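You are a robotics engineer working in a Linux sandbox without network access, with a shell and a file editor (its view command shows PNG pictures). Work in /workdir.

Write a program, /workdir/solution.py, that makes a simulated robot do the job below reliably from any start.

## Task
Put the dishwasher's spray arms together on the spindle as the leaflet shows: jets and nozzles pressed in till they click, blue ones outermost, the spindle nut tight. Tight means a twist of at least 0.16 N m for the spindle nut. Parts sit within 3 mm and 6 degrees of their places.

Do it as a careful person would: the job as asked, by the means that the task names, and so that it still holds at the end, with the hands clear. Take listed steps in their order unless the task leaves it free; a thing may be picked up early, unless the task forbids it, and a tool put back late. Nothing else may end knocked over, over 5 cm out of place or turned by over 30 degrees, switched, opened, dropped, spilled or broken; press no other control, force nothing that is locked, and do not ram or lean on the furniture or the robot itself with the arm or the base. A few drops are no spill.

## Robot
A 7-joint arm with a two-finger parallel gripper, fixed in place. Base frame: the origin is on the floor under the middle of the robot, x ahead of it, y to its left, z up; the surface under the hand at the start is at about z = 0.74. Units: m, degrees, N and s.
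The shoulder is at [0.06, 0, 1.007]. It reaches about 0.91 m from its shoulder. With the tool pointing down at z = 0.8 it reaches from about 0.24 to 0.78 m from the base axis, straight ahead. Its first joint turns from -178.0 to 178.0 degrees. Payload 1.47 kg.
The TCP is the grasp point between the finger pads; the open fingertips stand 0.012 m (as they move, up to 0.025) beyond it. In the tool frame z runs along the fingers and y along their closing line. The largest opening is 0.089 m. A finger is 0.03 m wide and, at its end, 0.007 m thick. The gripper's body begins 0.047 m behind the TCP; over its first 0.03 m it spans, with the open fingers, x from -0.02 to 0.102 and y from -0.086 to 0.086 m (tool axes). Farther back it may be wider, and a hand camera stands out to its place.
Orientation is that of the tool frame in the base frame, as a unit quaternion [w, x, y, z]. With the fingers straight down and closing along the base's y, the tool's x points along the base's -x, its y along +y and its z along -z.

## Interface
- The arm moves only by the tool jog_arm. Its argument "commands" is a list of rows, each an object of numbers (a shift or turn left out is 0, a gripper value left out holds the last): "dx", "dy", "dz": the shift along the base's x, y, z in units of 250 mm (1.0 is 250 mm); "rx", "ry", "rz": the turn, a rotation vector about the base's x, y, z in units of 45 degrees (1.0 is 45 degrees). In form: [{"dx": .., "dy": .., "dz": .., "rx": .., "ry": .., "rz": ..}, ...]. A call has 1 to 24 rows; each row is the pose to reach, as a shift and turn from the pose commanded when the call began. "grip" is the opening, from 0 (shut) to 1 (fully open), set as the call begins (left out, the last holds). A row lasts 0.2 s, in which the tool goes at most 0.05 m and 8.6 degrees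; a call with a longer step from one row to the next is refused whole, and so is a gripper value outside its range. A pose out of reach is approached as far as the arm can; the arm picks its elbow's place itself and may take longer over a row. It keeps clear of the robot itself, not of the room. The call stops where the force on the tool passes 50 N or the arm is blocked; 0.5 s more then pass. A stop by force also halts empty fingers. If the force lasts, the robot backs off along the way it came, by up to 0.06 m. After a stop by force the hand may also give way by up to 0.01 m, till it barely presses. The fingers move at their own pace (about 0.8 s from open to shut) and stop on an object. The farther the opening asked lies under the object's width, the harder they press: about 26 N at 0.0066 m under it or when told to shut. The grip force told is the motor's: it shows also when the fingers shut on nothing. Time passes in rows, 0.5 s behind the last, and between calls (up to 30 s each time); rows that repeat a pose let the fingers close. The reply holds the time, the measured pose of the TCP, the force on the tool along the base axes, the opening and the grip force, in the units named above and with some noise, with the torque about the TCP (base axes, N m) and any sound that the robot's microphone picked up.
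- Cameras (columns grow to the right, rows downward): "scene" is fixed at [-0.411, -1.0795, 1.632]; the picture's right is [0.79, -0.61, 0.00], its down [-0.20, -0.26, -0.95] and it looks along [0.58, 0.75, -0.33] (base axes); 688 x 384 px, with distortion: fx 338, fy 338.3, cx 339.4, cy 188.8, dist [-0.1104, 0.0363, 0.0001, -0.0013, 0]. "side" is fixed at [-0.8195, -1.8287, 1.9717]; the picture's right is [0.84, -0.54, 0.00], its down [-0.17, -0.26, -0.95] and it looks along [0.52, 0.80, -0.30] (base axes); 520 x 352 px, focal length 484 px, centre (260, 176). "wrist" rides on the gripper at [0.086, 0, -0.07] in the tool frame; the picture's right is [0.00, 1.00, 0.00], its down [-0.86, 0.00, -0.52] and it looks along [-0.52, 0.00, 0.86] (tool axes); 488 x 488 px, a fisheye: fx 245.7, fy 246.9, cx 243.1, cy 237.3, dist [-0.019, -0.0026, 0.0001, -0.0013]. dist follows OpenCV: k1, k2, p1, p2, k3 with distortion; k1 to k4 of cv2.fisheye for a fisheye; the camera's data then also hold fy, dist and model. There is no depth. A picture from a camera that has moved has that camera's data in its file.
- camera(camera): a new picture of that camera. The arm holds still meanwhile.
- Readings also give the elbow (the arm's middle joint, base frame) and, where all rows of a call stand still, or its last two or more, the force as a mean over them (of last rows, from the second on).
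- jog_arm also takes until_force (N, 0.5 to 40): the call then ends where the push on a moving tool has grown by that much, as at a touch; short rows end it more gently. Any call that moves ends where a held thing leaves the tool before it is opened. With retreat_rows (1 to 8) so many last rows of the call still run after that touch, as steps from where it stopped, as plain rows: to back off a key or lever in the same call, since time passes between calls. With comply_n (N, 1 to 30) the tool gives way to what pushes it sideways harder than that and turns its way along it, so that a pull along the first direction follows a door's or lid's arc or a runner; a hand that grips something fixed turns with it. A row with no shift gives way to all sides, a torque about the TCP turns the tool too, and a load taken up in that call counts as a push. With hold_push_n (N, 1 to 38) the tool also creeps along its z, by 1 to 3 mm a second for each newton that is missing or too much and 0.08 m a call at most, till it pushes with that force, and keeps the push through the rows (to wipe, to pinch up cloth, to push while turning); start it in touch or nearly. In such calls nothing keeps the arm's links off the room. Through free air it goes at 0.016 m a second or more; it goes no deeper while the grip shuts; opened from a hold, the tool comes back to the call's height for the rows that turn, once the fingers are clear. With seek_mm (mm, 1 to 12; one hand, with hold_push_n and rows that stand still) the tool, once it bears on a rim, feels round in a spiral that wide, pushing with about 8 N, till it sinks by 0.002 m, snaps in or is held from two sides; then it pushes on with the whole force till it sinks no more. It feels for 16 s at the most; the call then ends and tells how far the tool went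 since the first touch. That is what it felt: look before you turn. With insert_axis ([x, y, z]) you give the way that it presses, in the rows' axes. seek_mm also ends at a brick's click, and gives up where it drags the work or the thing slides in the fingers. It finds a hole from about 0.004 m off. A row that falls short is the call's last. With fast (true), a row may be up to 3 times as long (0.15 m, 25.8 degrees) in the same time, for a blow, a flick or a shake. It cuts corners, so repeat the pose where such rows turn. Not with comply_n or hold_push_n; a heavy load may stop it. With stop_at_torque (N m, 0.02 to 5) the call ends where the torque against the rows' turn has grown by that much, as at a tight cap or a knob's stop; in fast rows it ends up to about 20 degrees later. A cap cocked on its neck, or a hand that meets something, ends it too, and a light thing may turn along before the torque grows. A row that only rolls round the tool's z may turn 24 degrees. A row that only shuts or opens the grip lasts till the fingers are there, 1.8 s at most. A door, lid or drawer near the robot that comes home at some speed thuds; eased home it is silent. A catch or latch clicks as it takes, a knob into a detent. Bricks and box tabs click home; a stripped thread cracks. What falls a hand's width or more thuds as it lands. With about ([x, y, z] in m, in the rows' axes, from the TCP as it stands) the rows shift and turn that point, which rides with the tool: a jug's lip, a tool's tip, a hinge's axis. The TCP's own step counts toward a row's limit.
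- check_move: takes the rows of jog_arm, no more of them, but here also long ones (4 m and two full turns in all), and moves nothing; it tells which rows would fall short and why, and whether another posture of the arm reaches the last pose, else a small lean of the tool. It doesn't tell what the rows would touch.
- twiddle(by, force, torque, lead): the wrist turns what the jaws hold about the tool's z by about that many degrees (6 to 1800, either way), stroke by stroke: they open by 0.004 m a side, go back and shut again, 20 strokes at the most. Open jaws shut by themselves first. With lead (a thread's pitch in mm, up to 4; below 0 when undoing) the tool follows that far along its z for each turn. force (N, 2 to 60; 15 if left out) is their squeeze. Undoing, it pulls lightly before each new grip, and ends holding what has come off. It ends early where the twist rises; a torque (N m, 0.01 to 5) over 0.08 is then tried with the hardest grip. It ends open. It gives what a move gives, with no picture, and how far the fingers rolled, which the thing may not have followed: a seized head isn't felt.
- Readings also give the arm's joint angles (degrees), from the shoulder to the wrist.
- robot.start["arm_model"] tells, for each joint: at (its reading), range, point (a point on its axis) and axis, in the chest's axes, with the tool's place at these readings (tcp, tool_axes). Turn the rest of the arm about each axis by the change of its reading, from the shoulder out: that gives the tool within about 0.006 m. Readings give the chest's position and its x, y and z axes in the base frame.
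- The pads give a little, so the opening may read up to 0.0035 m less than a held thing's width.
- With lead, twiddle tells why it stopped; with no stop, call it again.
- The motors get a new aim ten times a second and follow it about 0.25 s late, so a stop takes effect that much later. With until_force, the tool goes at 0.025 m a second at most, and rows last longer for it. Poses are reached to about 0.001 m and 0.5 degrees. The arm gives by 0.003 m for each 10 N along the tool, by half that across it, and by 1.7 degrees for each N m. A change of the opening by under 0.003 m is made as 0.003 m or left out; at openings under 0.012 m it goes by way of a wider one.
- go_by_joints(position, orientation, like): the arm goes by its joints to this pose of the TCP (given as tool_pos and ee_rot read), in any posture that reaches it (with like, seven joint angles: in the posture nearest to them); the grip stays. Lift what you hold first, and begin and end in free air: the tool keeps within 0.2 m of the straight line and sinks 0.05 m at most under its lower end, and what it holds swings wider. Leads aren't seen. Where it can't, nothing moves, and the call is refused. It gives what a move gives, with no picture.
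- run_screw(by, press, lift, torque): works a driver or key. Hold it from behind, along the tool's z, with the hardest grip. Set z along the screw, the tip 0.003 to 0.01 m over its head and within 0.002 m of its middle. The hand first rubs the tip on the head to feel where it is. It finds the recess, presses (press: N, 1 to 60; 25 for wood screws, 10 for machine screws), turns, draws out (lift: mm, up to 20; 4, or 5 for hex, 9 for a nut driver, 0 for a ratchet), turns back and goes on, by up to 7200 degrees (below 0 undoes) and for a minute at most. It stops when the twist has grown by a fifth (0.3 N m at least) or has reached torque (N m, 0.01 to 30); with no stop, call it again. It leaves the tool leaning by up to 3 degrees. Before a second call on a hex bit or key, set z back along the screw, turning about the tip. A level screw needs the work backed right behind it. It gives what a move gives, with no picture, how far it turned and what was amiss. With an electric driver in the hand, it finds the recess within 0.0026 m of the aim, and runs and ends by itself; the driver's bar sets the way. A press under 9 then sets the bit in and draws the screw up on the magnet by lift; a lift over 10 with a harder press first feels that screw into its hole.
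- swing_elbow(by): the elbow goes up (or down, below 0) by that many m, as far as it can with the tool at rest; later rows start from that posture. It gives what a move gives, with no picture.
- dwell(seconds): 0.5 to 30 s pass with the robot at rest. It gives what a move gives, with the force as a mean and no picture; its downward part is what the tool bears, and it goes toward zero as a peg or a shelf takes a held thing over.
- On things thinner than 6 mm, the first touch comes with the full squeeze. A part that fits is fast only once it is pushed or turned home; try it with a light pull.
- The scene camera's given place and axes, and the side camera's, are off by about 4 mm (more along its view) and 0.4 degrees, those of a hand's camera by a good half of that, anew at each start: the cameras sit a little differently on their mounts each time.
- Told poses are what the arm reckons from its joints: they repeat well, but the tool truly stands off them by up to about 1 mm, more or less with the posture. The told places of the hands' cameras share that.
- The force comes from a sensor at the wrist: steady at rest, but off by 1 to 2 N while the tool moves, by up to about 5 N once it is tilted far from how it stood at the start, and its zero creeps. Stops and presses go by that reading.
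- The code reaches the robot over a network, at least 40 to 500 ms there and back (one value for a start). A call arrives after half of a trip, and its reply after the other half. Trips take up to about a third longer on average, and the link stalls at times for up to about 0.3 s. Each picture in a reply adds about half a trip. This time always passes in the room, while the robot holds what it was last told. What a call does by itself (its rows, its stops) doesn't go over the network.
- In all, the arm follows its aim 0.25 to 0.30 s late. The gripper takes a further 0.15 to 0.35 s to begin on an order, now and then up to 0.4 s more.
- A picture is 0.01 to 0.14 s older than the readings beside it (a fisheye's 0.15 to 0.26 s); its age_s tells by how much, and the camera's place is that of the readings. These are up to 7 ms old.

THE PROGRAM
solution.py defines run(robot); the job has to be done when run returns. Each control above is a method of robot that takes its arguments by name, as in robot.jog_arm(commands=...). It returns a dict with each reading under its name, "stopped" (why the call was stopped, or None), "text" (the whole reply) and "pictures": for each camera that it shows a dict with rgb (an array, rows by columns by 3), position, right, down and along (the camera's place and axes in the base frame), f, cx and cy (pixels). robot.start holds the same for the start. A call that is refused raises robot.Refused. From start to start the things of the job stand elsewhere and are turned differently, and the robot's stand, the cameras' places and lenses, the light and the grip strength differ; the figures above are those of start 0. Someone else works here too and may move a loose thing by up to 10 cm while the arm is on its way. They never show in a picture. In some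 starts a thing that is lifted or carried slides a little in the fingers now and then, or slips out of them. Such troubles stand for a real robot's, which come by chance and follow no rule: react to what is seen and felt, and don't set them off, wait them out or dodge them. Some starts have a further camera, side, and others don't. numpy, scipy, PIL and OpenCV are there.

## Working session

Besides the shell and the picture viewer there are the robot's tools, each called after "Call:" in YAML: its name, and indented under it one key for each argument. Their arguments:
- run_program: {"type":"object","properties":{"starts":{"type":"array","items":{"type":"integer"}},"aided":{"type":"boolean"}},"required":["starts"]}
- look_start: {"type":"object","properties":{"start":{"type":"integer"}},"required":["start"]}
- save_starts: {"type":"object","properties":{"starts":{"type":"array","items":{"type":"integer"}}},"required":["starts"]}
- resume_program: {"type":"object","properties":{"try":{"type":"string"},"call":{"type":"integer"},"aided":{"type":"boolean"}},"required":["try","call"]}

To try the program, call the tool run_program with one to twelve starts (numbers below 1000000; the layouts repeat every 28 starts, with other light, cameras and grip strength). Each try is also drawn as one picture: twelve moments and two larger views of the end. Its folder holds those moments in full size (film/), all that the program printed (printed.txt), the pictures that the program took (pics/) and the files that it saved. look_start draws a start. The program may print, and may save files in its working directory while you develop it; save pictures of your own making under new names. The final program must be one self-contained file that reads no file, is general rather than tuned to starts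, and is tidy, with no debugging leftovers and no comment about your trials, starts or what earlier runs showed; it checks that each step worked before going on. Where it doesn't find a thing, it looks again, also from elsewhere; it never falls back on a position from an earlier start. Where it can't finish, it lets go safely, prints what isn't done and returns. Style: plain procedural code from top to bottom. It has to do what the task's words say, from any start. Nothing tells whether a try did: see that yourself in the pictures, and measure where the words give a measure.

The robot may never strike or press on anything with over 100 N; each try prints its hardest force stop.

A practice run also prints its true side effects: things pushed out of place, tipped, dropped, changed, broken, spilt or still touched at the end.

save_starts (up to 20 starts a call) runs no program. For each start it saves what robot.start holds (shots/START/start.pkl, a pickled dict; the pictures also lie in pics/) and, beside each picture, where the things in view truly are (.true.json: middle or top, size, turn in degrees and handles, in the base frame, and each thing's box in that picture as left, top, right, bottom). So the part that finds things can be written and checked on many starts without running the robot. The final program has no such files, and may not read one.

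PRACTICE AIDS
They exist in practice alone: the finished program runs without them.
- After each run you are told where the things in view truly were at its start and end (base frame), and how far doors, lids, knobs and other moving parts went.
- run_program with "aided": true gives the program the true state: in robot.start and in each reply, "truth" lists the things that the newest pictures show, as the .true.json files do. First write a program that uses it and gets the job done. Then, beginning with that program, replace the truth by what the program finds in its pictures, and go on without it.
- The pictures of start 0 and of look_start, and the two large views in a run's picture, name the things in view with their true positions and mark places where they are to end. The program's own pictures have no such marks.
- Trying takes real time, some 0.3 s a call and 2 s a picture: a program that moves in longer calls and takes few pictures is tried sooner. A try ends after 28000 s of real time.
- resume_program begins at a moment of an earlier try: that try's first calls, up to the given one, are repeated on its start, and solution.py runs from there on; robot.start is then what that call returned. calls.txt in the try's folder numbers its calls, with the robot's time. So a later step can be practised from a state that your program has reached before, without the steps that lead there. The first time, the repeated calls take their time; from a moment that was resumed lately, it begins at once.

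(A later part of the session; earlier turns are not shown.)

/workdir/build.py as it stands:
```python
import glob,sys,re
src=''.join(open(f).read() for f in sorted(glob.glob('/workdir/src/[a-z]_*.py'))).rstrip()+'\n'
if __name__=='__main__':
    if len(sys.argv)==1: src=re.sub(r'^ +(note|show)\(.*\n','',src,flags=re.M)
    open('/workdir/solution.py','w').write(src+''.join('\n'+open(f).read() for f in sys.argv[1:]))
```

View /workdir/tmp/m1028b.png

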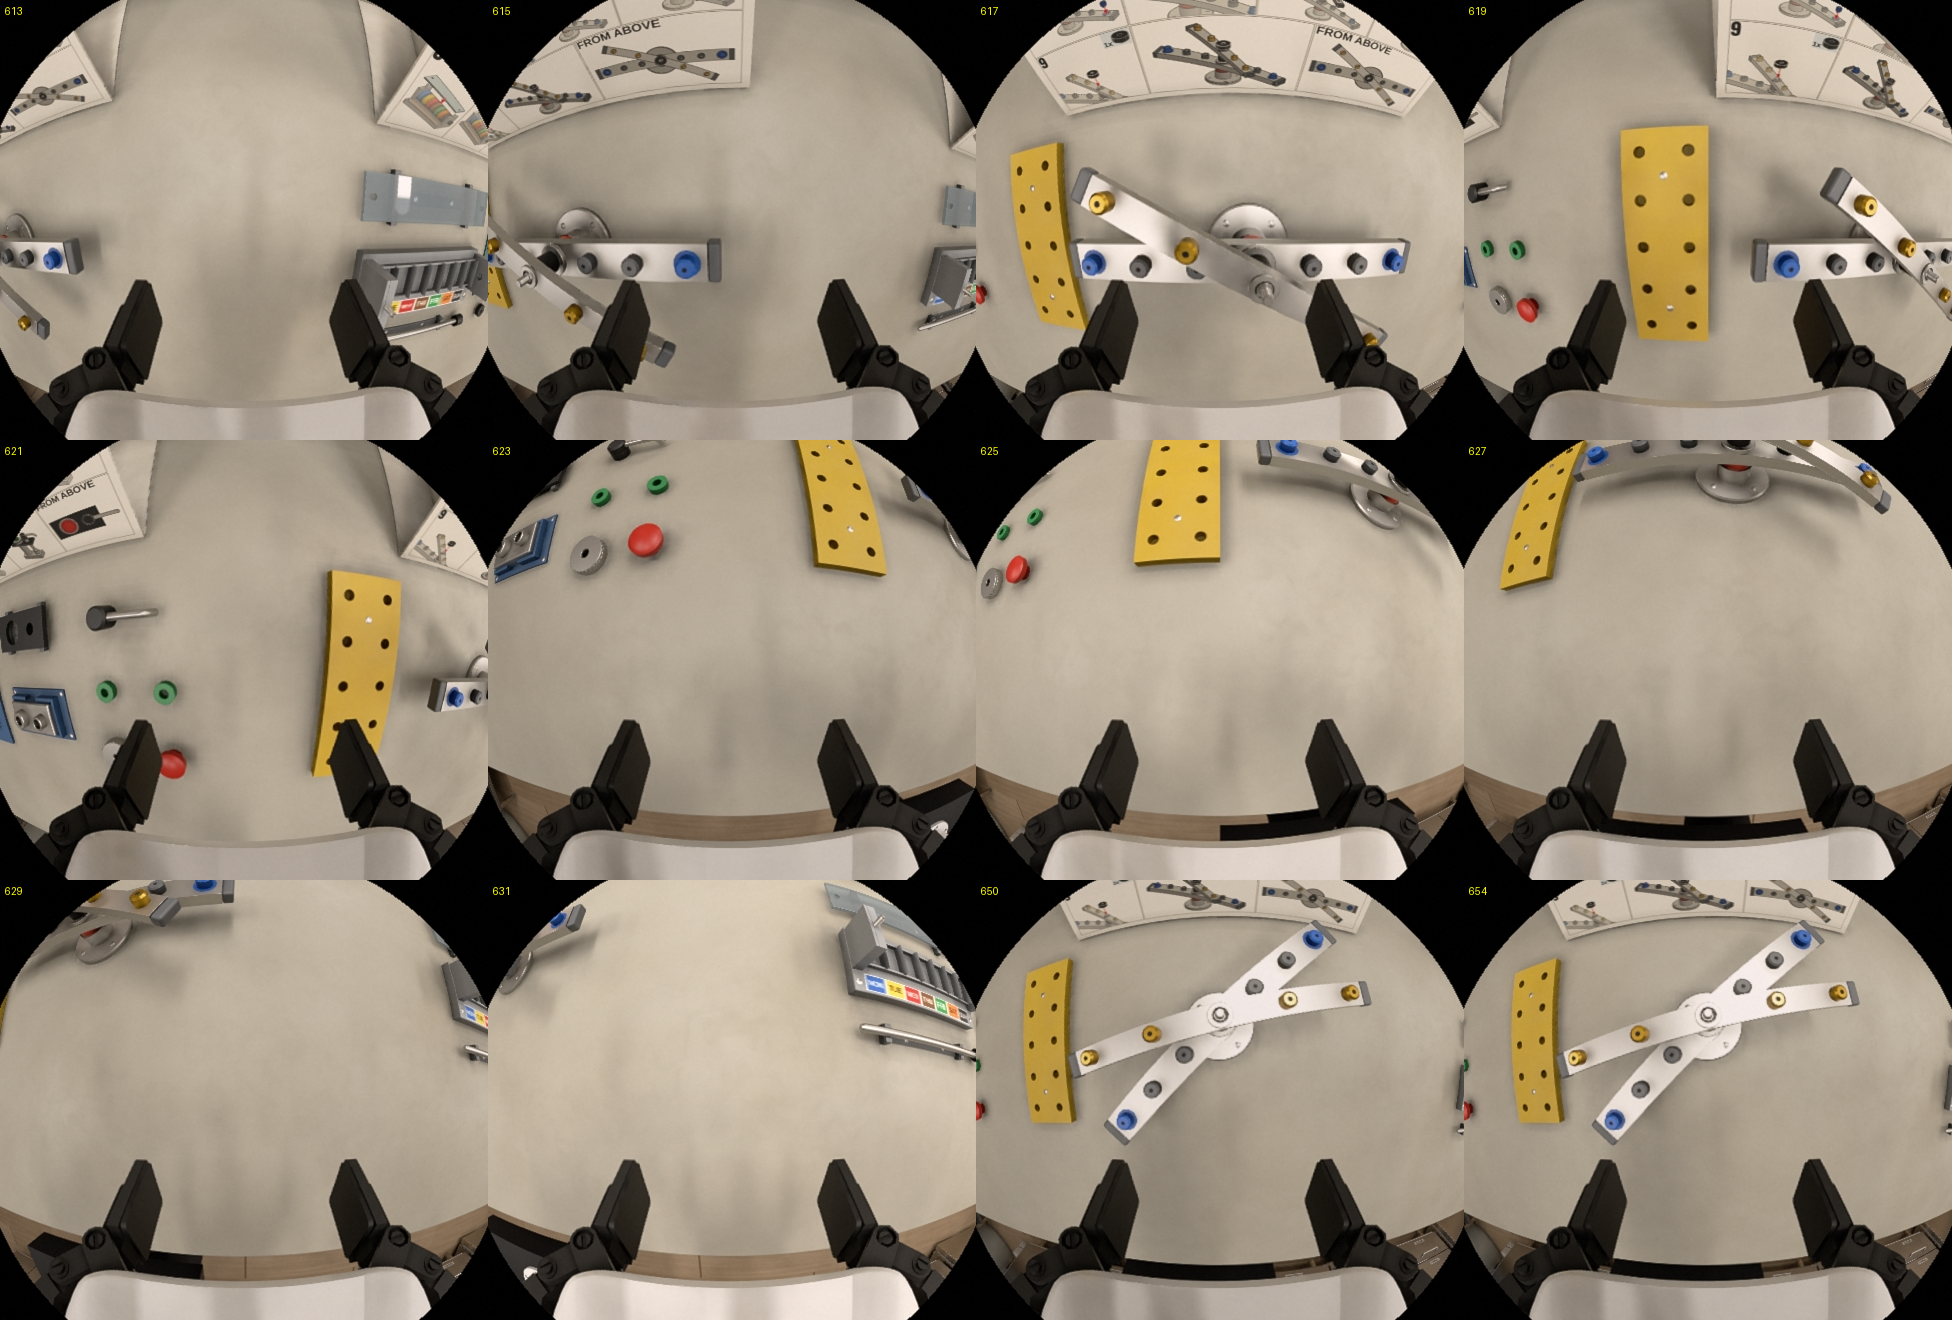

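```bash
cd /workdir/runs/040_start1028 && python3 - <<'EOF'
from PIL import Image
import numpy as np, cv2, glob
fs=sorted(glob.glob('film/*.png'))
I=[np.array(Image.open(f).convert('RGB')).astype(np.float32) for f in fs]
a=np.median(I[:9],0); b=np.median(I[9:],0)
d=np.abs(a-b).max(2)
crop=lambda x:x[150:400,200:560]
out=np.vstack([np.hstack([crop(a),crop(b)]),np.hstack([crop(np.dstack([np.clip(d*5,0,255)]*3)),crop(I[11])])]).astype(np.uint8)
Image.fromarray(cv2.resize(out,None,fx=2.6,fy=2.6,interpolation=cv2.INTER_CUBIC)).save('/workdir/tmp/d1028.png')
EOF
cat pics/578_wrist.json; echo; cat pics/585_wrist.json
```

```text
{"position": [0.5274, -0.0232, 0.8351], "right": [0.0026, -1.0, 0.0034], "down": [-0.8567, -0.0004, 0.5159], "along": [-0.5159, -0.0042, -0.8567], "f": 245.7, "cx": 243.1, "cy": 237.3, "fy": 246.9, "dist": [-0.019, -0.0026, 0.0001, -0.0013], "model": "fisheye", "age_s": 0.205}
{"position": [0.6201, -0.0045, 1.0597], "right": [-0.0023, -1.0, -0.0001], "down": [-0.9616, 0.0022, 0.2744], "along": [-0.2744, 0.0007, -0.9616], "f": 245.7, "cx": 243.1, "cy": 237.3, "fy": 246.9, "dist": [-0.019, -0.0026, 0.0001, -0.0013], "model": "fisheye", "age_s": 0.201}
```

View /workdir/tmp/d1028.png

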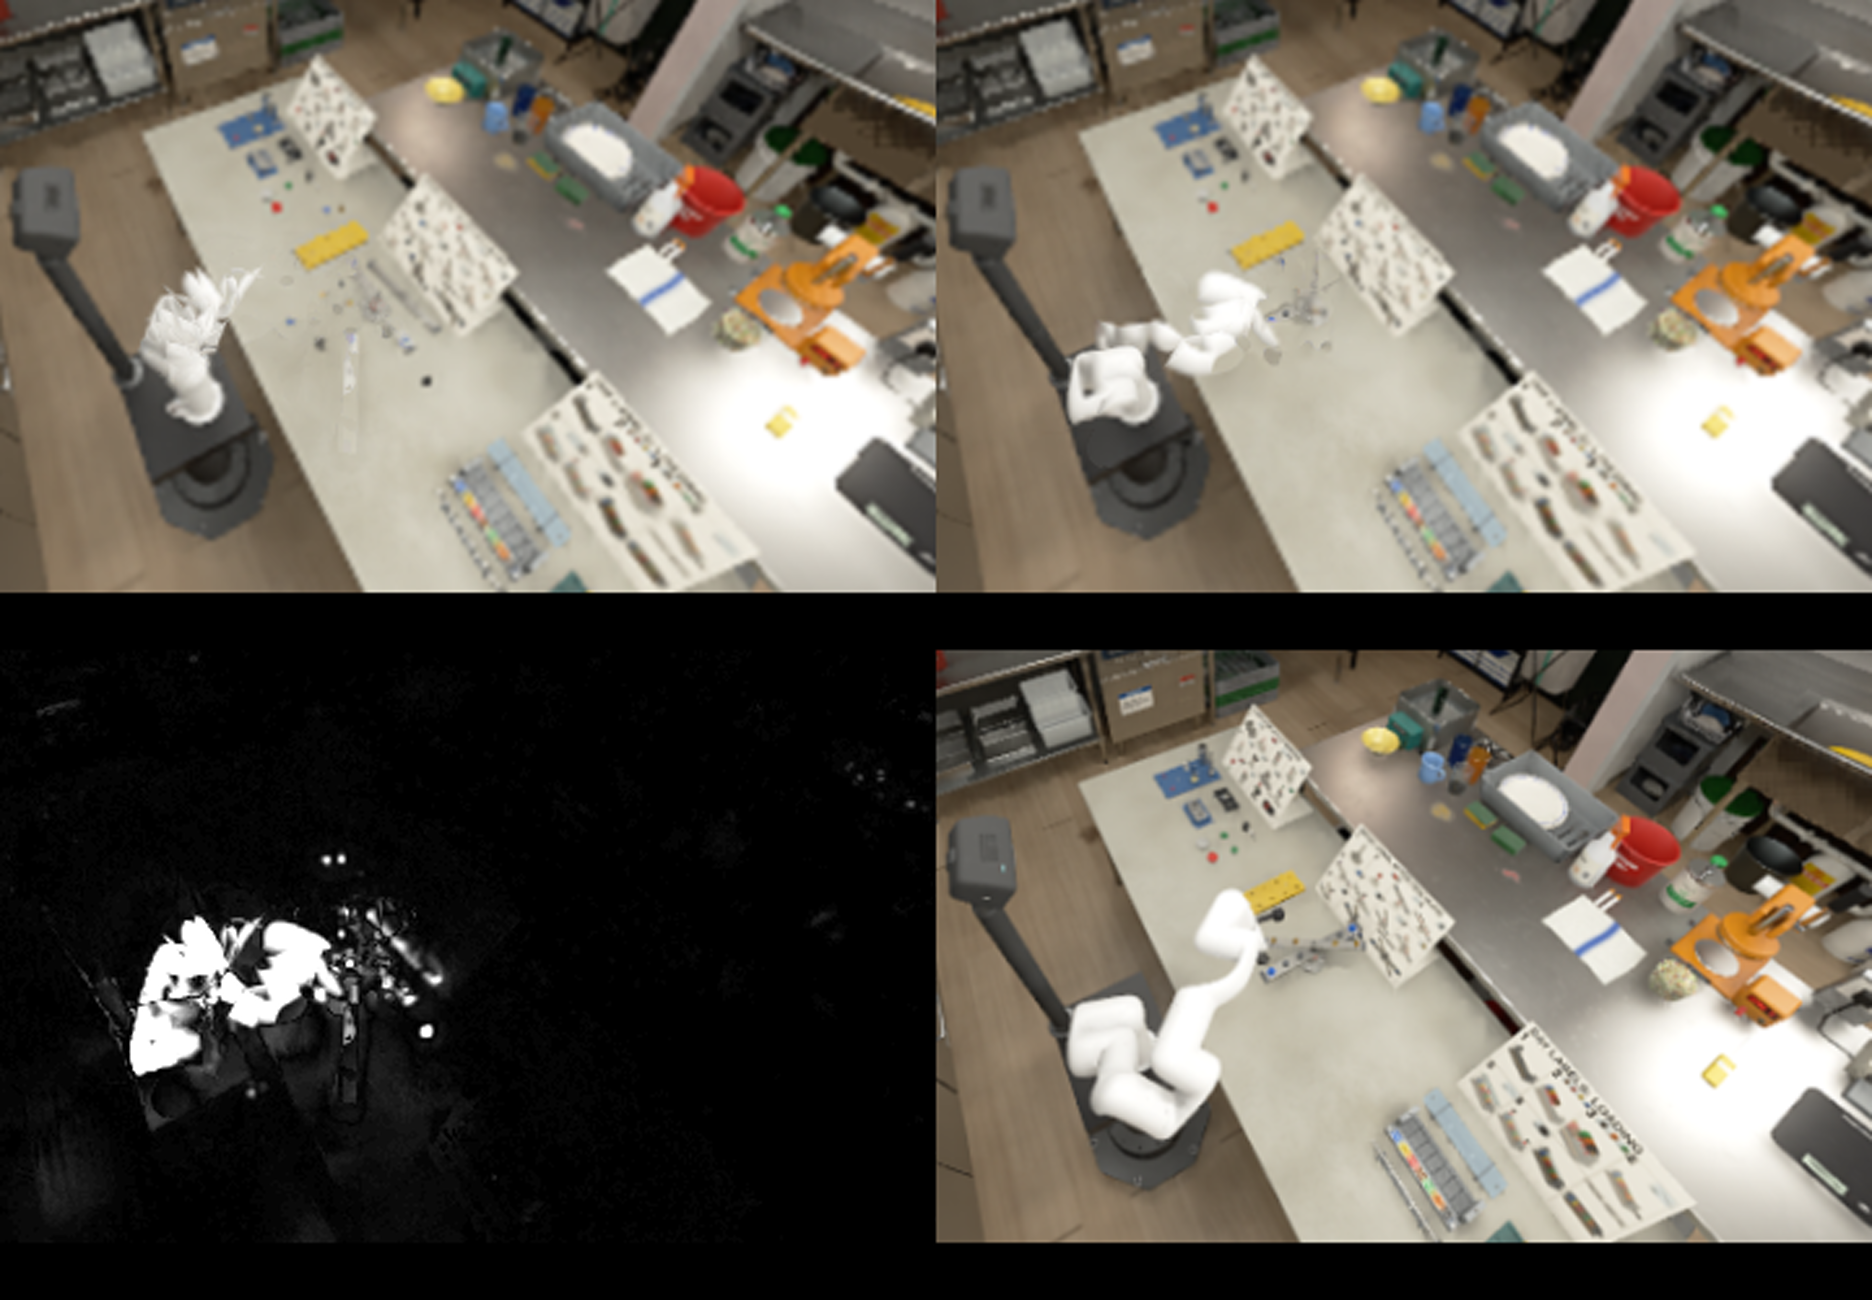

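```bash
cd /workdir/runs/040_start1028 && python3 - <<'EOF'
from PIL import Image
import numpy as np, cv2, glob
fs=sorted(glob.glob('film/*.png'))
I=[np.array(Image.open(f).convert('RGB')).astype(np.float32) for f in fs]
crop=lambda x:np.clip(x[295:365,260:330]*2.2,0,255)
out=np.vstack([np.hstack([crop(I[i]) for i in r]) for r in ((6,7,8),(9,10,11))]).astype(np.uint8)
Image.fromarray(cv2.resize(out,None,fx=7,fy=7,interpolation=cv2.INTER_CUBIC)).save('/workdir/tmp/d1028b.png')
EOF
```

```text
(no output)
```

View /workdir/tmp/d1028b.png

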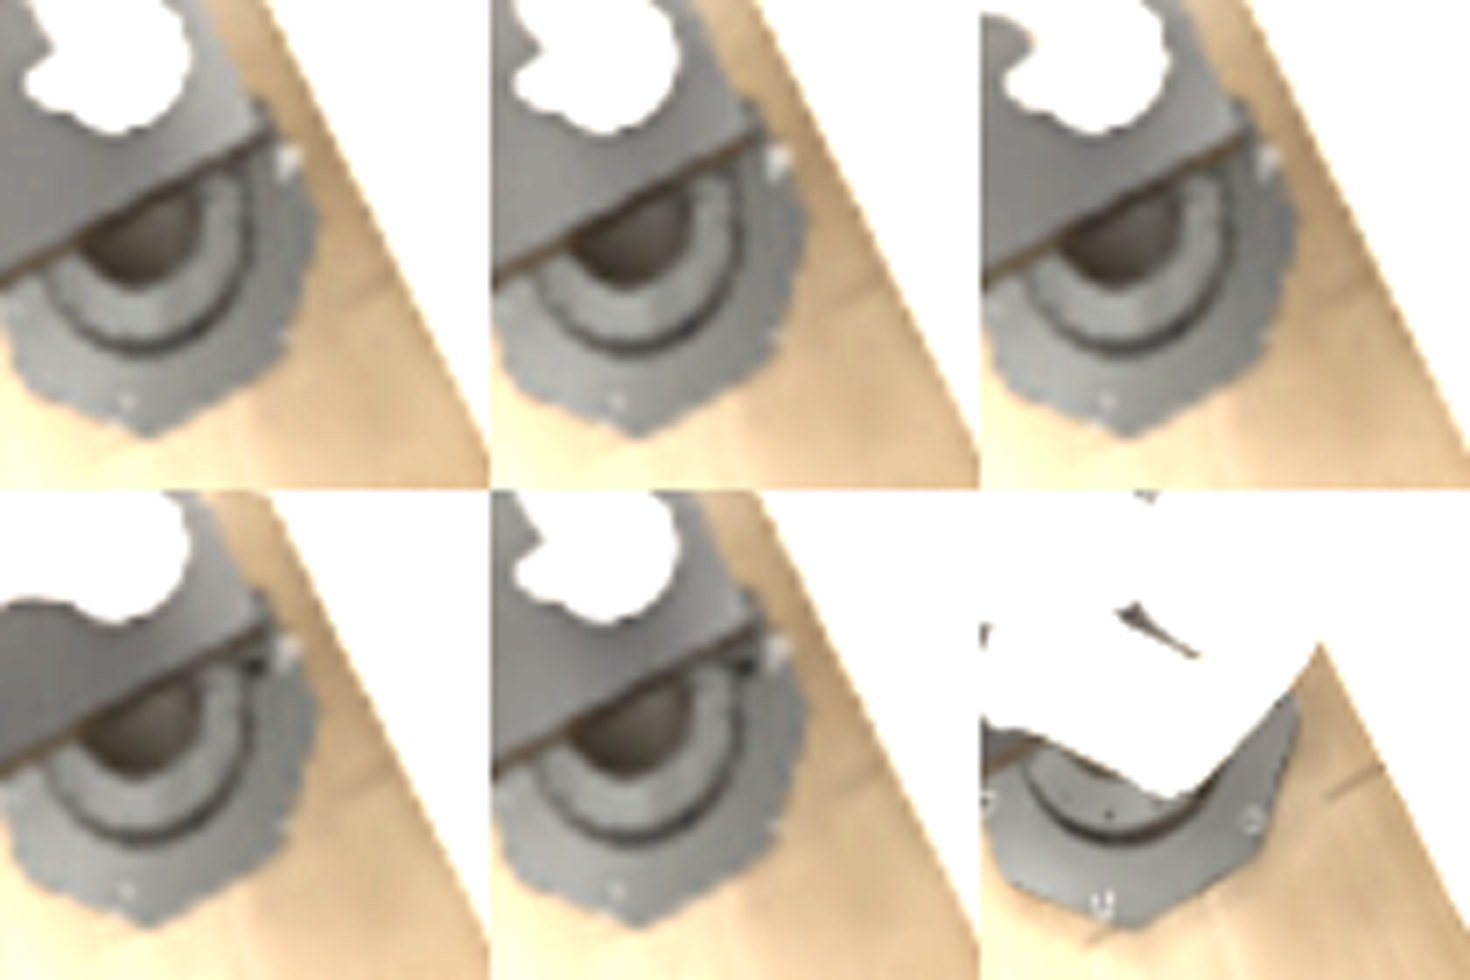

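```bash
cd /workdir && python3 build.py dev.py && python3 -m py_compile solution.py
```

```text
(no output)
```

Call:
run_program:
  starts: [1032,1033,1034,1035,20001,20006,20011,20016,20021,20026,20031,20036]

```text
start 1032: the program ran to its end; ended at 899 s after 416 calls; force stops 0; side effects: none; picture: runs/041_start1032/film.png
truly, at the start (base frame, m): bearing ring middle [0.467, -0.416, 0.745], turned -154.0 degrees; wide wash arm middle [0.429, -0.262, 0.752], turned -5.0 degrees; spacer sleeve middle [0.426, -0.18, 0.752], turned -12.0 degrees; narrow rinse arm middle [0.719, -0.217, 0.749], turned -115.0 degrees; blue drive jet middle [0.651, -0.003, 0.749], turned 39.0 degrees; grey wash jet middle [0.536, -0.156, 0.749], turned -30.0 degrees; grey wash jet middle [0.418, -0.086, 0.749], turned -94.0 degrees; grey wash jet middle [0.473, 0.185, 0.749], turned -126.0 degrees; grey wash jet middle [0.725, 0.007, 0.749], turned -125.0 degrees; blue drive jet middle [0.604, -0.068, 0.749], turned 28.0 degrees; brass rinse nozzle middle [0.66, 0.2, 0.747], turned 109.0 degrees; brass rinse nozzle middle [0.42, -0.031, 0.747], turned -131.0 degrees; brass rinse nozzle middle [0.554, -0.101, 0.747], turned 22.0 degrees; brass rinse nozzle middle [0.443, 0.086, 0.747], turned -100.0 degrees; spindle nut middle [0.717, -0.412, 0.749], turned -24.0 degrees
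truly, at the end (base frame, m): bearing ring middle [0.651, -0.155, 0.78], turned -122.0 degrees; wide wash arm middle [0.65, -0.155, 0.797], turned 89.0 degrees; spacer sleeve middle [0.65, -0.155, 0.821], turned 3.0 degrees; narrow rinse arm middle [0.65, -0.155, 0.842], turned -120.0 degrees; blue drive jet middle [0.652, -0.006, 0.805], turned 170.0 degrees; grey wash jet middle [0.651, -0.056, 0.805], turned 159.0 degrees; grey wash jet middle [0.651, -0.105, 0.805], turned 153.0 degrees; grey wash jet middle [0.649, -0.255, 0.805], turned -171.0 degrees; blue drive jet middle [0.648, -0.305, 0.805], turned 170.0 degrees; brass rinse nozzle middle [0.587, -0.263, 0.849], turned -115.0 degrees; brass rinse nozzle middle [0.713, -0.047, 0.849], turned 102.0 degrees; brass rinse nozzle middle [0.681, -0.103, 0.849], turned 142.0 degrees; brass rinse nozzle middle [0.62, -0.207, 0.849], turned 148.0 degrees; spindle nut middle [0.65, -0.155, 0.861], turned 8.0 degrees; red knob middle [0.55, 0.335, 0.754], turned -90.0 degrees

start 1033: the program ran to its end; ended at 1019 s after 480 calls; force stops 0; side effects: none; picture: runs/041_start1033/film.png
truly, at the start (base frame, m): bearing ring middle [0.726, -0.446, 0.745], turned -50.0 degrees; wide wash arm middle [0.489, 0.087, 0.752], turned 0.0 degrees; spacer sleeve middle [0.506, -0.32, 0.752], turned -65.0 degrees; narrow rinse arm middle [0.718, -0.159, 0.749], turned -104.0 degrees; blue drive jet middle [0.779, 0.15, 0.749], turned -67.0 degrees; grey wash jet middle [0.509, 0.172, 0.749], turned 131.0 degrees; grey wash jet middle [0.475, 0.283, 0.749], turned -6.0 degrees; grey wash jet middle [0.515, -0.009, 0.749], turned -96.0 degrees; grey wash jet middle [0.756, 0.059, 0.749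], turned -173.0 degrees; blue drive jet middle [0.483, -0.157, 0.749], turned -38.0 degrees; brass rinse nozzle middle [0.556, -0.02, 0.747], turned -12.0 degrees; brass rinse nozzle middle [0.677, 0.347, 0.747], turned -71.0 degrees; brass rinse nozzle middle [0.446, 0.213, 0.747], turned -76.0 degrees; spindle nut middle [0.571, -0.271, 0.749], turned 16.0 degrees
truly, at the end (base frame, m): bearing ring middle [0.65, -0.055, 0.78], turned 21.0 degrees; wide wash arm middle [0.65, -0.055, 0.797], turned -89.0 degrees; spacer sleeve middle [0.65, -0.055, 0.821], turned -26.0 degrees; narrow rinse arm middle [0.65, -0.055, 0.842], turned -119.0 degrees; blue drive jet middle [0.653, -0.205, 0.805], turned -165.0 degrees; grey wash jet middle [0.649, 0.045, 0.805], turned 154.0 degrees; grey wash jet middle [0.649, -0.005, 0.805], turned 166.0 degrees; grey wash jet middle [0.652, -0.155, 0.805], turned -160.0 degrees; blue drive jet middle [0.648, 0.095, 0.805], turned 174.0 degrees; brass rinse nozzle middle [0.711, 0.054, 0.849], turned 97.0 degrees; brass rinse nozzle middle [0.589, -0.164, 0.849], turned -95.0 degrees; brass rinse nozzle middle [0.679, -0.002, 0.849], turned 151.0 degrees; brass rinse nozzle middle [0.621, -0.108, 0.849], turned 123.0 degrees; spindle nut middle [0.65, -0.055, 0.861], turned 41.0 degrees

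start 1034: the program ran to its end; ended at 1210 s after 507 calls; force stops 0; side effects: none; picture: runs/041_start1034/film.png
truly, at the start (base frame, m): bearing ring middle [0.553, -0.237, 0.745], turned 21.0 degrees; wide wash arm middle [0.449, -0.273, 0.752], turned 99.0 degrees; spacer sleeve middle [0.618, -0.354, 0.752], turned -9.0 degrees; narrow rinse arm middle [0.79, -0.056, 0.749], turned -90.0 degrees; blue drive jet middle [0.429, -0.009, 0.749], turned 9.0 degrees; grey wash jet middle [0.628, -0.29, 0.749], turned -52.0 degrees; grey wash jet middle [0.342, -0.01, 0.749], turned 0.0 degrees; grey wash jet middle [0.62, 0.208, 0.749], turned -81.0 degrees; blue drive jet middle [0.704, -0.086, 0.749], turned -88.0 degrees; brass rinse nozzle middle [0.544, -0.119, 0.747], turned 158.0 degrees; brass rinse nozzle middle [0.596, -0.017, 0.748], turned -5.0 degrees; brass rinse nozzle middle [0.534, -0.185, 0.747], turned 166.0 degrees; spindle nut middle [0.608, -0.593, 0.749], turned 106.0 degrees
truly, at the end (base frame, m): bearing ring middle [0.65, -0.205, 0.78], turned 29.0 degrees; wide wash arm middle [0.65, -0.205, 0.797], turned 90.0 degrees; spacer sleeve middle [0.651, -0.205, 0.821], turned 2.0 degrees; narrow rinse arm middle [0.65, -0.205, 0.842], turned -120.0 degrees; blue drive jet middle [0.65, -0.055, 0.805], turned -170.0 degrees; grey wash jet middle [0.65, -0.155, 0.805], turned -153.0 degrees; grey wash jet middle [0.65, -0.105, 0.805], turned -167.0 degrees; grey wash jet middle [0.65, -0.305, 0.805], turned 155.0 degrees; blue drive jet middle [0.65, -0.355, 0.805], turned -146.0 degrees; brass rinse nozzle middle [0.621, -0.257, 0.849], turned 136.0 degrees; brass rinse nozzle middle [0.68, -0.153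, 0.849], turned -175.0 degrees; brass rinse nozzle middle [0.588, -0.313, 0.849], turned 7.0 degrees; brass rinse nozzle middle [0.712, -0.096, 0.849], turned 111.0 degrees; spindle nut middle [0.65, -0.205, 0.861], turned 120.0 degrees; red knob middle [0.55, 0.285, 0.754], turned -90.0 degrees

start 1035: the program ran to its end; ended at 1352 s after 540 calls; force stops 0; side effects: none; picture: runs/041_start1035/film.png
truly, at the start (base frame, m): bearing ring middle [0.685, -0.288, 0.745], turned -172.0 degrees; wide wash arm middle [0.449, -0.115, 0.752], turned -113.0 degrees; spacer sleeve middle [0.627, -0.102, 0.752], turned 112.0 degrees; narrow rinse arm middle [0.748, -0.03, 0.749], turned -90.0 degrees; blue drive jet middle [0.741, 0.319, 0.749], turned 162.0 degrees; grey wash jet middle [0.831, 0.304, 0.749], turned -127.0 degrees; grey wash jet middle [0.588, 0.006, 0.749], turned -143.0 degrees; grey wash jet middle [0.667, 0.315, 0.749], turned 176.0 degrees; grey wash jet middle [0.626, 0.321, 0.749], turned 33.0 degrees; blue drive jet middle [0.468, 0.14, 0.749], turned -9.0 degrees; brass rinse nozzle middle [0.591, 0.125, 0.747], turned 158.0 degrees; brass rinse nozzle middle [0.575, 0.399, 0.747], turned -14.0 degrees; brass rinse nozzle middle [0.649, 0.128, 0.747], turned -163.0 degrees; brass rinse nozzle middle [0.669, -0.126, 0.747], turned -90.0 degrees; spindle nut middle [0.615, -0.178, 0.749], turned 34.0 degrees; red knob middle [0.55, 0.485, 0.754], turned -90.0 degrees
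truly, at the end (base frame, m): bearing ring middle [0.651, -0.005, 0.78], turned -110.0 degrees; wide wash arm middle [0.65, -0.005, 0.797], turned -90.0 degrees; spacer sleeve middle [0.65, -0.005, 0.821], turned 137.0 degrees; narrow rinse arm middle [0.65, -0.004, 0.842], turned -119.0 degrees; blue drive jet middle [0.65, -0.155, 0.805], turned -84.0 degrees; grey wash jet middle [0.65, -0.105, 0.805], turned -145.0 degrees; grey wash jet middle [0.65, -0.055, 0.805], turned 175.0 degrees; grey wash jet middle [0.65, 0.095, 0.805], turned 173.0 degrees; grey wash jet middle [0.65, 0.045, 0.805], turned 106.0 degrees; blue drive jet middle [0.65, 0.145, 0.805], turned 177.0 degrees; brass rinse nozzle middle [0.621, -0.057, 0.849], turned 119.0 degrees; brass rinse nozzle middle [0.589, -0.113, 0.849], turned -100.0 degrees; brass rinse nozzle middle [0.679, 0.048, 0.849], turned 109.0 degrees; brass rinse nozzle middle [0.711, 0.105, 0.849], turned 59.0 degrees; spindle nut middle [0.65, -0.005, 0.861], turned 64.0 degrees
wide arm: something has been put in the way
wide arm: something has been put in the way

start 20001: the program ran to its end; ended at 1063 s after 485 calls; force stops 0; side effects: none; picture: runs/041_start20001/film.png
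truly, at the start (base frame, m): bearing ring middle [0.615, -0.245, 0.745], turned -171.0 degrees; wide wash arm middle [0.52, -0.249, 0.752], turned -94.0 degrees; spacer sleeve middle [0.577, -0.482, 0.752], turned 136.0 degrees; narrow rinse arm middle [0.728, -0.167, 0.749], turned -111.0 degrees; grey wash jet middle [0.414, 0.11, 0.749], turned 29.0 degrees; grey wash jet middle [0.81, 0.137, 0.749], turned -40.0 degrees; grey wash jet middle [0.409, 0.038, 0.749], turned 51.0 degrees; grey wash jet middle [0.594, -0.015, 0.749], turned -99.0 degrees; blue drive jet middle [0.662, 0.317, 0.749], turned -141.0 degrees; brass rinse nozzle middle [0.862, 0.154, 0.747], turned -50.0 degrees; brass rinse nozzle middle [0.692, 0.257, 0.747], turned 175.0 degrees; brass rinse nozzle middle [0.661, 0.021, 0.747], turned 152.0 degrees; brass rinse nozzle middle [0.576, 0.058, 0.747], turned 16.0 degrees; spindle nut middle [0.66, -0.405, 0.749], turned 13.0 degrees; red knob middle [0.55, 0.385, 0.754], turned -90.0 degrees; lock collar middle [0.55, 0.465, 0.749], turned -90.0 degrees
truly, at the end (base frame, m): bearing ring middle [0.651, -0.105, 0.78], turned -118.0 degrees; wide wash arm middle [0.65, -0.105, 0.797], turned -91.0 degrees; spacer sleeve middle [0.651, -0.105, 0.821], turned 110.0 degrees; narrow rinse arm middle [0.65, -0.104, 0.842], turned -120.0 degrees; blue drive jet middle [0.648, -0.255, 0.805], turned -127.0 degrees; grey wash jet middle [0.649, -0.205, 0.805], turned -177.0 degrees; grey wash jet middle [0.652, -0.005, 0.805], turned -167.0 degrees; grey wash jet middle [0.651, -0.055, 0.805], turned -156.0 degrees; blue drive jet middle [0.652, 0.045, 0.805], turned -161.0 degrees; brass rinse nozzle middle [0.588, -0.213, 0.849], turned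 -147.0 degrees; brass rinse nozzle middle [0.712, 0.004, 0.849], turned 106.0 degrees; brass rinse nozzle middle [0.68, -0.052, 0.849], turned 116.0 degrees; brass rinse nozzle middle [0.621, -0.157, 0.849], turned 119.0 degrees; spindle nut middle [0.65, -0.105, 0.861], turned -4.0 degrees
spacer: the spacer is no longer where it was

start 20006: the program ran to its end; ended at 1027 s after 463 calls; force stops 0; side effects: none; picture: runs/041_start20006/film.png
truly, at the start (base frame, m): bearing ring middle [0.718, -0.197, 0.745], turned -137.0 degrees; wide wash arm middle [0.461, -0.262, 0.752], turned -97.0 degrees; spacer sleeve middle [0.628, -0.255, 0.752], turned -60.0 degrees; narrow rinse arm middle [0.81, -0.105, 0.749], turned -90.0 degrees; blue drive jet middle [0.611, 0.299, 0.749], turned 14.0 degrees; grey wash jet middle [0.794, 0.246, 0.749], turned 104.0 degrees; grey wash jet middle [0.603, -0.012, 0.749], turned -14.0 degrees; grey wash jet middle [0.663, 0.061, 0.749], turned 43.0 degrees; grey wash jet middle [0.564, 0.154, 0.749], turned 76.0 degrees; blue drive jet middle [0.511, 0.035, 0.749], turned -175.0 degrees; brass rinse nozzle middle [0.564, 0.018, 0.747], turned -161.0 degrees; brass rinse nozzle middle [0.673, -0.009, 0.747], turned 57.0 degrees; brass rinse nozzle middle [0.524, 0.196, 0.747], turned -154.0 degrees; spindle nut middle [0.625, -0.36, 0.749], turned -1.0 degrees
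truly, at the end (base frame, m): bearing ring middle [0.7, -0.106, 0.78], turned -100.0 degrees; wide wash arm middle [0.7, -0.105, 0.797], turned -90.0 degrees; spacer sleeve middle [0.701, -0.105, 0.821], turned -129.0 degrees; narrow rinse arm middle [0.7, -0.105, 0.842], turned -120.0 degrees; blue drive jet middle [0.701, -0.255, 0.805], turned -155.0 degrees; grey wash jet middle [0.699, -0.005, 0.805], turned -179.0 degrees; grey wash jet middle [0.7, -0.055, 0.805], turned 167.0 degrees; grey wash jet middle [0.7, -0.205, 0.805], turned 164.0 degrees; blue drive jet middle [0.699, 0.045, 0.805], turned -160.0 degrees; brass rinse nozzle middle [0.762, 0.004, 0.849], turned 105.0 degrees; brass rinse nozzle middle [0.638, -0.213, 0.848], turned -77.0 degrees; brass rinse nozzle middle [0.67, -0.157, 0.849], turned 121.0 degrees; brass rinse nozzle middle [0.73, -0.052, 0.849], turned -165.0 degrees; spindle nut middle [0.7, -0.105, 0.861], turned 21.0 degrees
grey jet: the grey jet is no longer where it was

start 20011: the program ran to its end; ended at 1026 s after 470 calls; force stops 0; side effects: none; picture: runs/041_start20011/film.png
truly, at the start (base frame, m): bearing ring middle [0.771, -0.288, 0.745], turned -25.0 degrees; wide wash arm middle [0.533, -0.077, 0.752], turned -90.0 degrees; spacer sleeve middle [0.689, -0.192, 0.752], turned 171.0 degrees; narrow rinse arm middle [0.775, 0.012, 0.749], turned -95.0 degrees; blue drive jet middle [0.558, 0.201, 0.749], turned -173.0 degrees; grey wash jet middle [0.424, 0.041, 0.749], turned 27.0 degrees; grey wash jet middle [0.719, 0.095, 0.749], turned 156.0 degrees; grey wash jet middle [0.794, 0.26, 0.749], turned 47.0 degrees; grey wash jet middle [0.549, 0.142, 0.749], turned -117.0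 degrees; blue drive jet middle [0.58, 0.084, 0.749], turned -37.0 degrees; brass rinse nozzle middle [0.42, 0.14, 0.747], turned 46.0 degrees; brass rinse nozzle middle [0.737, 0.373, 0.747], turned -17.0 degrees; brass rinse nozzle middle [0.642, 0.121, 0.747], turned 60.0 degrees; brass rinse nozzle middle [0.385, 0.093, 0.747], turned -45.0 degrees; spindle nut middle [0.659, -0.118, 0.749], turned 91.0 degrees; red knob middle [0.55, 0.485, 0.754], turned -90.0 degrees
truly, at the end (base frame, m): bearing ring middle [0.65, -0.005, 0.78], turned 35.0 degrees; wide wash arm middle [0.65, -0.005, 0.797], turned -89.0 degrees; spacer sleeve middle [0.65, -0.005, 0.821], turned -175.0 degrees; narrow rinse arm middle [0.65, -0.004, 0.842], turned -119.0 degrees; blue drive jet middle [0.648, 0.145, 0.805], turned 155.0 degrees; grey wash jet middle [0.649, 0.095, 0.805], turned -150.0 degrees; grey wash jet middle [0.651, -0.105, 0.805], turned -158.0 degrees; grey wash jet middle [0.649, 0.045, 0.805], turned 167.0 degrees; grey wash jet middle [0.651, -0.055, 0.805], turned -78.0 degrees; blue drive jet middle [0.652, -0.155, 0.805], turned -103.0 degrees; brass rinse nozzle middle [0.621, -0.057, 0.849], turned 129.0 degrees; brass rinse nozzle middle [0.589, -0.113, 0.849], turned -90.0 degrees; brass rinse nozzle middle [0.68, 0.048, 0.849], turned 174.0 degrees; brass rinse nozzle middle [0.711, 0.105, 0.849], turned 112.0 degrees; spindle nut middle [0.65, -0.005, 0.861], turned 106.0 degrees
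grey jet: the grey jet is no longer where it was

start 20016: the program ran to its end; ended at 1184 s after 451 calls; force stops 0; side effects: none; picture: runs/041_start20016/film.png
truly, at the start (base frame, m): bearing ring middle [0.467, -0.416, 0.745], turned -154.0 degrees; wide wash arm middle [0.429, -0.262, 0.752], turned -5.0 degrees; spacer sleeve middle [0.426, -0.18, 0.752], turned -12.0 degrees; narrow rinse arm middle [0.719, -0.217, 0.749], turned -115.0 degrees; blue drive jet middle [0.651, -0.003, 0.749], turned 39.0 degrees; grey wash jet middle [0.536, -0.156, 0.749], turned -30.0 degrees; grey wash jet middle [0.418, -0.086, 0.749], turned -94.0 degrees; grey wash jet middle [0.473, 0.185, 0.749], turned -126.0 degrees; blue drive jet middle [0.604, -0.068, 0.749], turned 28.0 degrees; brass rinse nozzle middle [0.66, 0.2, 0.747], turned 109.0 degrees; brass rinse nozzle middle [0.42, -0.031, 0.747], turned -131.0 degrees; brass rinse nozzle middle [0.554, -0.101, 0.747], turned 22.0 degrees; brass rinse nozzle middle [0.443, 0.086, 0.747], turned -100.0 degrees; spindle nut middle [0.717, -0.412, 0.749], turned -24.0 degrees
truly, at the end (base frame, m): bearing ring middle [0.651, -0.155, 0.78], turned -121.0 degrees; wide wash arm middle [0.65, -0.155, 0.797], turned 90.0 degrees; spacer sleeve middle [0.65, -0.155, 0.821], turned -16.0 degrees; narrow rinse arm middle [0.65, -0.155, 0.842], turned -120.0 degrees; blue drive jet middle [0.651, -0.005, 0.805], turned -138.0 degrees; grey wash jet middle [0.651, -0.055, 0.805], turned 144.0 degrees; grey wash jet middle [0.65, -0.105, 0.805], turned -158.0 degrees; grey wash jet middle [0.65, -0.255, 0.805], turned -170.0 degrees; blue drive jet middle [0.649, -0.305, 0.805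], turned -175.0 degrees; brass rinse nozzle middle [0.587, -0.263, 0.849], turned -112.0 degrees; brass rinse nozzle middle [0.713, -0.047, 0.849], turned 115.0 degrees; brass rinse nozzle middle [0.681, -0.103, 0.849], turned 142.0 degrees; brass rinse nozzle middle [0.62, -0.207, 0.849], turned 154.0 degrees; spindle nut middle [0.65, -0.155, 0.861], turned 8.0 degrees; red knob middle [0.55, 0.335, 0.754], turned -90.0 degrees
spacer: the spacer is no longer where it was

start 20021: the program ran to its end; ended at 1147 s after 433 calls; force stops 0; side effects: none; picture: runs/041_start20021/film.png
truly, at the start (base frame, m): bearing ring middle [0.615, -0.239, 0.745], turned 102.0 degrees; wide wash arm middle [0.554, -0.107, 0.752], turned -90.0 degrees; spacer sleeve middle [0.451, -0.312, 0.752], turned 120.0 degrees; narrow rinse arm middle [0.744, -0.064, 0.749], turned -91.0 degrees; blue drive jet middle [0.702, 0.237, 0.749], turned 64.0 degrees; grey wash jet middle [0.423, -0.158, 0.749], turned 38.0 degrees; grey wash jet middle [0.444, 0.153, 0.749], turned 21.0 degrees; grey wash jet middle [0.719, -0.115, 0.749], turned -14.0 degrees; grey wash jet middle [0.634, -0.027, 0.749], turned -162.0 degrees; blue drive jet middle [0.474, -0.127, 0.749], turned -88.0 degrees; brass rinse nozzle middle [0.7, 0.288, 0.747], turned 13.0 degrees; brass rinse nozzle middle [0.503, 0.078, 0.747], turned -175.0 degrees; brass rinse nozzle middle [0.632, 0.032, 0.747], turned 59.0 degrees; brass rinse nozzle middle [0.426, 0.074, 0.747], turned -83.0 degrees; spindle nut middle [0.727, -0.35, 0.749], turned 41.0 degrees; red knob middle [0.55, 0.385, 0.754], turned -90.0 degrees
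truly, at the end (base frame, m): bearing ring middle [0.651, -0.105, 0.78], turned 138.0 degrees; wide wash arm middle [0.651, -0.105, 0.797], turned -91.0 degrees; spacer sleeve middle [0.65, -0.105, 0.821], turned 156.0 degrees; narrow rinse arm middle [0.65, -0.105, 0.842], turned -120.0 degrees; blue drive jet middle [0.648, -0.255, 0.805], turned -126.0 degrees; grey wash jet middle [0.649, -0.205, 0.805], turned 177.0 degrees; grey wash jet middle [0.651, -0.055, 0.805], turned -24.0 degrees; grey wash jet middle [0.652, -0.005, 0.805], turned -179.0 degrees; blue drive jet middle [0.653, 0.045, 0.805], turned -162.0 degrees; brass rinse nozzle middle [0.588, -0.214, 0.849], turned -109.0 degrees; brass rinse nozzle middle [0.621, -0.157, 0.849], turned 119.0 degrees; brass rinse nozzle middle [0.68, -0.053, 0.849], turned -179.0 degrees; brass rinse nozzle middle [0.712, 0.004, 0.849], turned 106.0 degrees; spindle nut middle [0.65, -0.105, 0.861], turned 83.0 degrees

start 20026: the program ran to its end; ended at 1342 s after 614 calls; force stops 0; side effects: none; picture: runs/041_start20026/film.png
truly, at the start (base frame, m): bearing ring middle [0.792, -0.043, 0.745], turned -18.0 degrees; wide wash arm middle [0.415, 0.111, 0.752], turned -112.0 degrees; spacer sleeve middle [0.683, -0.027, 0.752], turned 166.0 degrees; narrow rinse arm middle [0.728, 0.17, 0.749], turned -90.0 degrees; blue drive jet middle [0.425, 0.318, 0.749], turned 106.0 degrees; grey wash jet middle [0.628, 0.549, 0.749], turned 168.0 degrees; grey wash jet middle [0.371, 0.445, 0.749], turned -178.0 degrees; grey wash jet middle [0.568, 0.17, 0.749], turned 136.0 degrees; grey wash jet middle [0.645, 0.305, 0.749], turned -177.0 degrees; blue drive jet middle [0.507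, 0.515, 0.749], turned -112.0 degrees; brass rinse nozzle middle [0.572, 0.371, 0.747], turned 97.0 degrees; brass rinse nozzle middle [0.548, 0.263, 0.747], turned -164.0 degrees; brass rinse nozzle middle [0.613, 0.384, 0.747], turned 87.0 degrees; brass rinse nozzle middle [0.567, 0.557, 0.747], turned -50.0 degrees; spindle nut middle [0.578, 0.098, 0.749], turned 126.0 degrees
truly, at the end (base frame, m): bearing ring middle [0.651, 0.195, 0.78], turned 59.0 degrees; wide wash arm middle [0.65, 0.195, 0.797], turned -89.0 degrees; spacer sleeve middle [0.65, 0.195, 0.821], turned -177.0 degrees; narrow rinse arm middle [0.65, 0.195, 0.842], turned -119.0 degrees; blue drive jet middle [0.648, 0.345, 0.805], turned 106.0 degrees; grey wash jet middle [0.652, 0.095, 0.805], turned -151.0 degrees; grey wash jet middle [0.65, 0.245, 0.805], turned 170.0 degrees; grey wash jet middle [0.651, 0.145, 0.805], turned -173.0 degrees; grey wash jet middle [0.649, 0.295, 0.805], turned 146.0 degrees; blue drive jet middle [0.653, 0.045, 0.805], turned -176.0 degrees; brass rinse nozzle middle [0.621, 0.143, 0.849], turned 125.0 degrees; brass rinse nozzle middle [0.589, 0.087, 0.849], turned -48.0 degrees; brass rinse nozzle middle [0.68, 0.248, 0.849], turned 37.0 degrees; brass rinse nozzle middle [0.712, 0.304, 0.849], turned -170.0 degrees; spindle nut middle [0.65, 0.195, 0.861], turned 145.0 degrees
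wide arm: stopped in row 2: the held thing left the tool; the commanded pose is now the measured one
blue jet: the held thing left the tool; the commanded pose is now the measured one
nozzle: the nozzle cannot be brought to its place in this grasp

start 20031: the program ran to its end; ended at 925 s after 441 calls; force stops 0; side effects: none; picture: runs/041_start20031/film.png
truly, at the start (base frame, m): bearing ring middle [0.643, -0.282, 0.745], turned 67.0 degrees; wide wash arm middle [0.535, -0.005, 0.752], turned -90.0 degrees; spacer sleeve middle [0.693, -0.126, 0.752], turned 47.0 degrees; narrow rinse arm middle [0.747, -0.018, 0.749], turned -88.0 degrees; blue drive jet middle [0.65, 0.235, 0.758], turned -127.0 degrees; grey wash jet middle [0.806, 0.326, 0.749], turned -113.0 degrees; grey wash jet middle [0.455, 0.005, 0.749], turned -51.0 degrees; grey wash jet middle [0.585, 0.144, 0.749], turned -165.0 degrees; grey wash jet middle [0.476, 0.222, 0.749], turned 153.0 degrees; blue drive jet middle [0.678, 0.165, 0.749], turned 91.0 degrees; brass rinse nozzle middle [0.436, 0.353, 0.747], turned 109.0 degrees; brass rinse nozzle middle [0.614, 0.091, 0.747], turned -84.0 degrees; brass rinse nozzle middle [0.518, 0.33, 0.747], turned -163.0 degrees; brass rinse nozzle middle [0.659, 0.103, 0.747], turned 153.0 degrees; spindle nut middle [0.364, -0.163, 0.749], turned -113.0 degrees
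truly, at the end (base frame, m): bearing ring middle [0.651, -0.005, 0.78], turned 112.0 degrees; wide wash arm middle [0.65, -0.005, 0.797], turned -90.0 degrees; spacer sleeve middle [0.65, -0.005, 0.821], turned 60.0 degrees; narrow rinse arm middle [0.65, -0.005, 0.842], turned -120.0 degrees; blue drive jet middle [0.651, 0.145, 0.805], turned -115.0 degrees; grey wash jet middle [0.649, -0.105, 0.805], turned 177.0 degrees; grey wash jet middle [0.65, -0.055, 0.805], turned 162.0 degrees; grey wash jet middle [0.651, 0.095, 0.805], turned -173.0 degrees; grey wash jet middle [0.651, 0.045, 0.805], turned -162.0 degrees; blue drive jet middle [0.649, -0.155, 0.805], turned -78.0 degrees; brass rinse nozzle middle [0.681, 0.047, 0.849], turned 140.0 degrees; brass rinse nozzle middle [0.714, 0.103, 0.849], turned 96.0 degrees; brass rinse nozzle middle [0.587, -0.113, 0.849], turned -99.0 degrees; brass rinse nozzle middle [0.62, -0.057, 0.849], turned 160.0 degrees; spindle nut middle [0.65, -0.005, 0.861], turned -82.0 degrees

start 20036: the program ran to its end; ended at 1150 s after 519 calls; force stops 0; side effects: none; picture: runs/041_start20036/film.png
truly, at the start (base frame, m): bearing ring middle [0.594, -0.335, 0.745], turned 99.0 degrees; wide wash arm middle [0.468, -0.15, 0.752], turned 136.0 degrees; spacer sleeve middle [0.688, -0.053, 0.752], turned -92.0 degrees; narrow rinse arm middle [0.74, -0.123, 0.749], turned -93.0 degrees; blue drive jet middle [0.758, 0.101, 0.749], turned 5.0 degrees; grey wash jet middle [0.619, 0.024, 0.749], turned -15.0 degrees; grey wash jet middle [0.642, -0.031, 0.749], turned 11.0 degrees; grey wash jet middle [0.571, 0.219, 0.749], turned -15.0 degrees; blue drive jet middle [0.421, 0.166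, 0.749], turned 3.0 degrees; brass rinse nozzle middle [0.791, 0.049, 0.747], turned 10.0 degrees; brass rinse nozzle middle [0.634, 0.289, 0.747], turned 131.0 degrees; brass rinse nozzle middle [0.683, 0.294, 0.747], turned 144.0 degrees; spindle nut middle [0.674, -0.262, 0.749], turned -4.0 degrees
truly, at the end (base frame, m): bearing ring middle [0.651, -0.105, 0.78], turned 135.0 degrees; wide wash arm middle [0.65, -0.105, 0.797], turned 90.0 degrees; spacer sleeve middle [0.651, -0.105, 0.821], turned -87.0 degrees; narrow rinse arm middle [0.65, -0.105, 0.842], turned -119.0 degrees; blue drive jet middle [0.649, 0.045, 0.805], turned -159.0 degrees; grey wash jet middle [0.65, -0.055, 0.805], turned 138.0 degrees; grey wash jet middle [0.651, -0.205, 0.805], turned -174.0 degrees; grey wash jet middle [0.65, -0.005, 0.805], turned 142.0 degrees; blue drive jet middle [0.651, -0.255, 0.805], turned -126.0 degrees; brass rinse nozzle middle [0.589, -0.214, 0.849], turned -124.0 degrees; brass rinse nozzle middle [0.68, -0.052, 0.849], turned 179.0 degrees; brass rinse nozzle middle [0.621, -0.157, 0.849], turned 122.0 degrees; brass rinse nozzle middle [0.712, 0.004, 0.849], turned 104.0 degrees; spindle nut middle [0.65, -0.105, 0.861], turned 17.0 degrees
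```

```bash
cd /workdir && for d in runs/041_*; do echo "$d snaps $(grep -c -i 'heard.*snap' $d/log.txt) pops $(grep -c -i 'heard.*pop' $d/log.txt) thuds $(grep -c -i 'heard.*thud' $d/log.txt) twist: $(grep -i -o 'twist[^|;]*' $d/log.txt | tail -1 | cut -c1-60)"; done; cat tmp/lg.sh; grep -n "put in the way" runs/041_start1035/log.txt | head
```

```text
runs/041_start1032 snaps 10 pops 0 thuds 0 twist: twist at the wrist rose to the torque asked for ['fingers ro
runs/041_start1033 snaps 10 pops 0 thuds 0 twist: twist at the wrist rose to the torque asked for ['fingers ro
runs/041_start1034 snaps 10 pops 0 thuds 0 twist: twist at the wrist rose to the torque asked for ['fingers ro
runs/041_start1035 snaps 10 pops 0 thuds 0 twist: twist at the wrist rose to the torque asked for ['fingers ro
runs/041_start20001 snaps 10 pops 0 thuds 0 twist: twist at the wrist rose to the torque asked for ['fingers ro
runs/041_start20006 snaps 10 pops 0 thuds 0 twist: twist at the wrist rose to the torque asked for ['fingers ro
runs/041_start20011 snaps 10 pops 0 thuds 0 twist: twist at the wrist rose to the torque asked for ['fingers ro
runs/041_start20016 snaps 10 pops 0 thuds 0 twist: twist at the wrist rose to the torque asked for ['fingers ro
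runs/041_start20021 snaps 10 pops 0 thuds 0 twist: twist at the wrist rose to the torque asked for ['fingers ro
runs/041_start20026 snaps 10 pops 0 thuds 0 twist: twist at the wrist rose to the torque asked for ['fingers ro
runs/041_start20031 snaps 10 pops 0 thuds 0 twist: twist at the wrist rose to the torque asked for ['fingers ro
runs/041_start20036 snaps 10 pops 0 thuds 0 twist: twist at the wrist rose to the torque asked for ['fingers ro
#!/bin/bash
# usage: lg.sh RUN from to [width]
awk -v a=$2 -v b=$3 '/^[0-9]+ /{n=$1+0} n>=a&&n<=b' /workdir/runs/$1/log.txt | sed 's/stopped in row \([0-9]*\): touch.*/touch \1/; s/until_force/uf/' | cut -c1-${4:-170}
147:    PRINT wide arm: something has been put in the way
155:    PRINT wide arm: something has been put in the way
```

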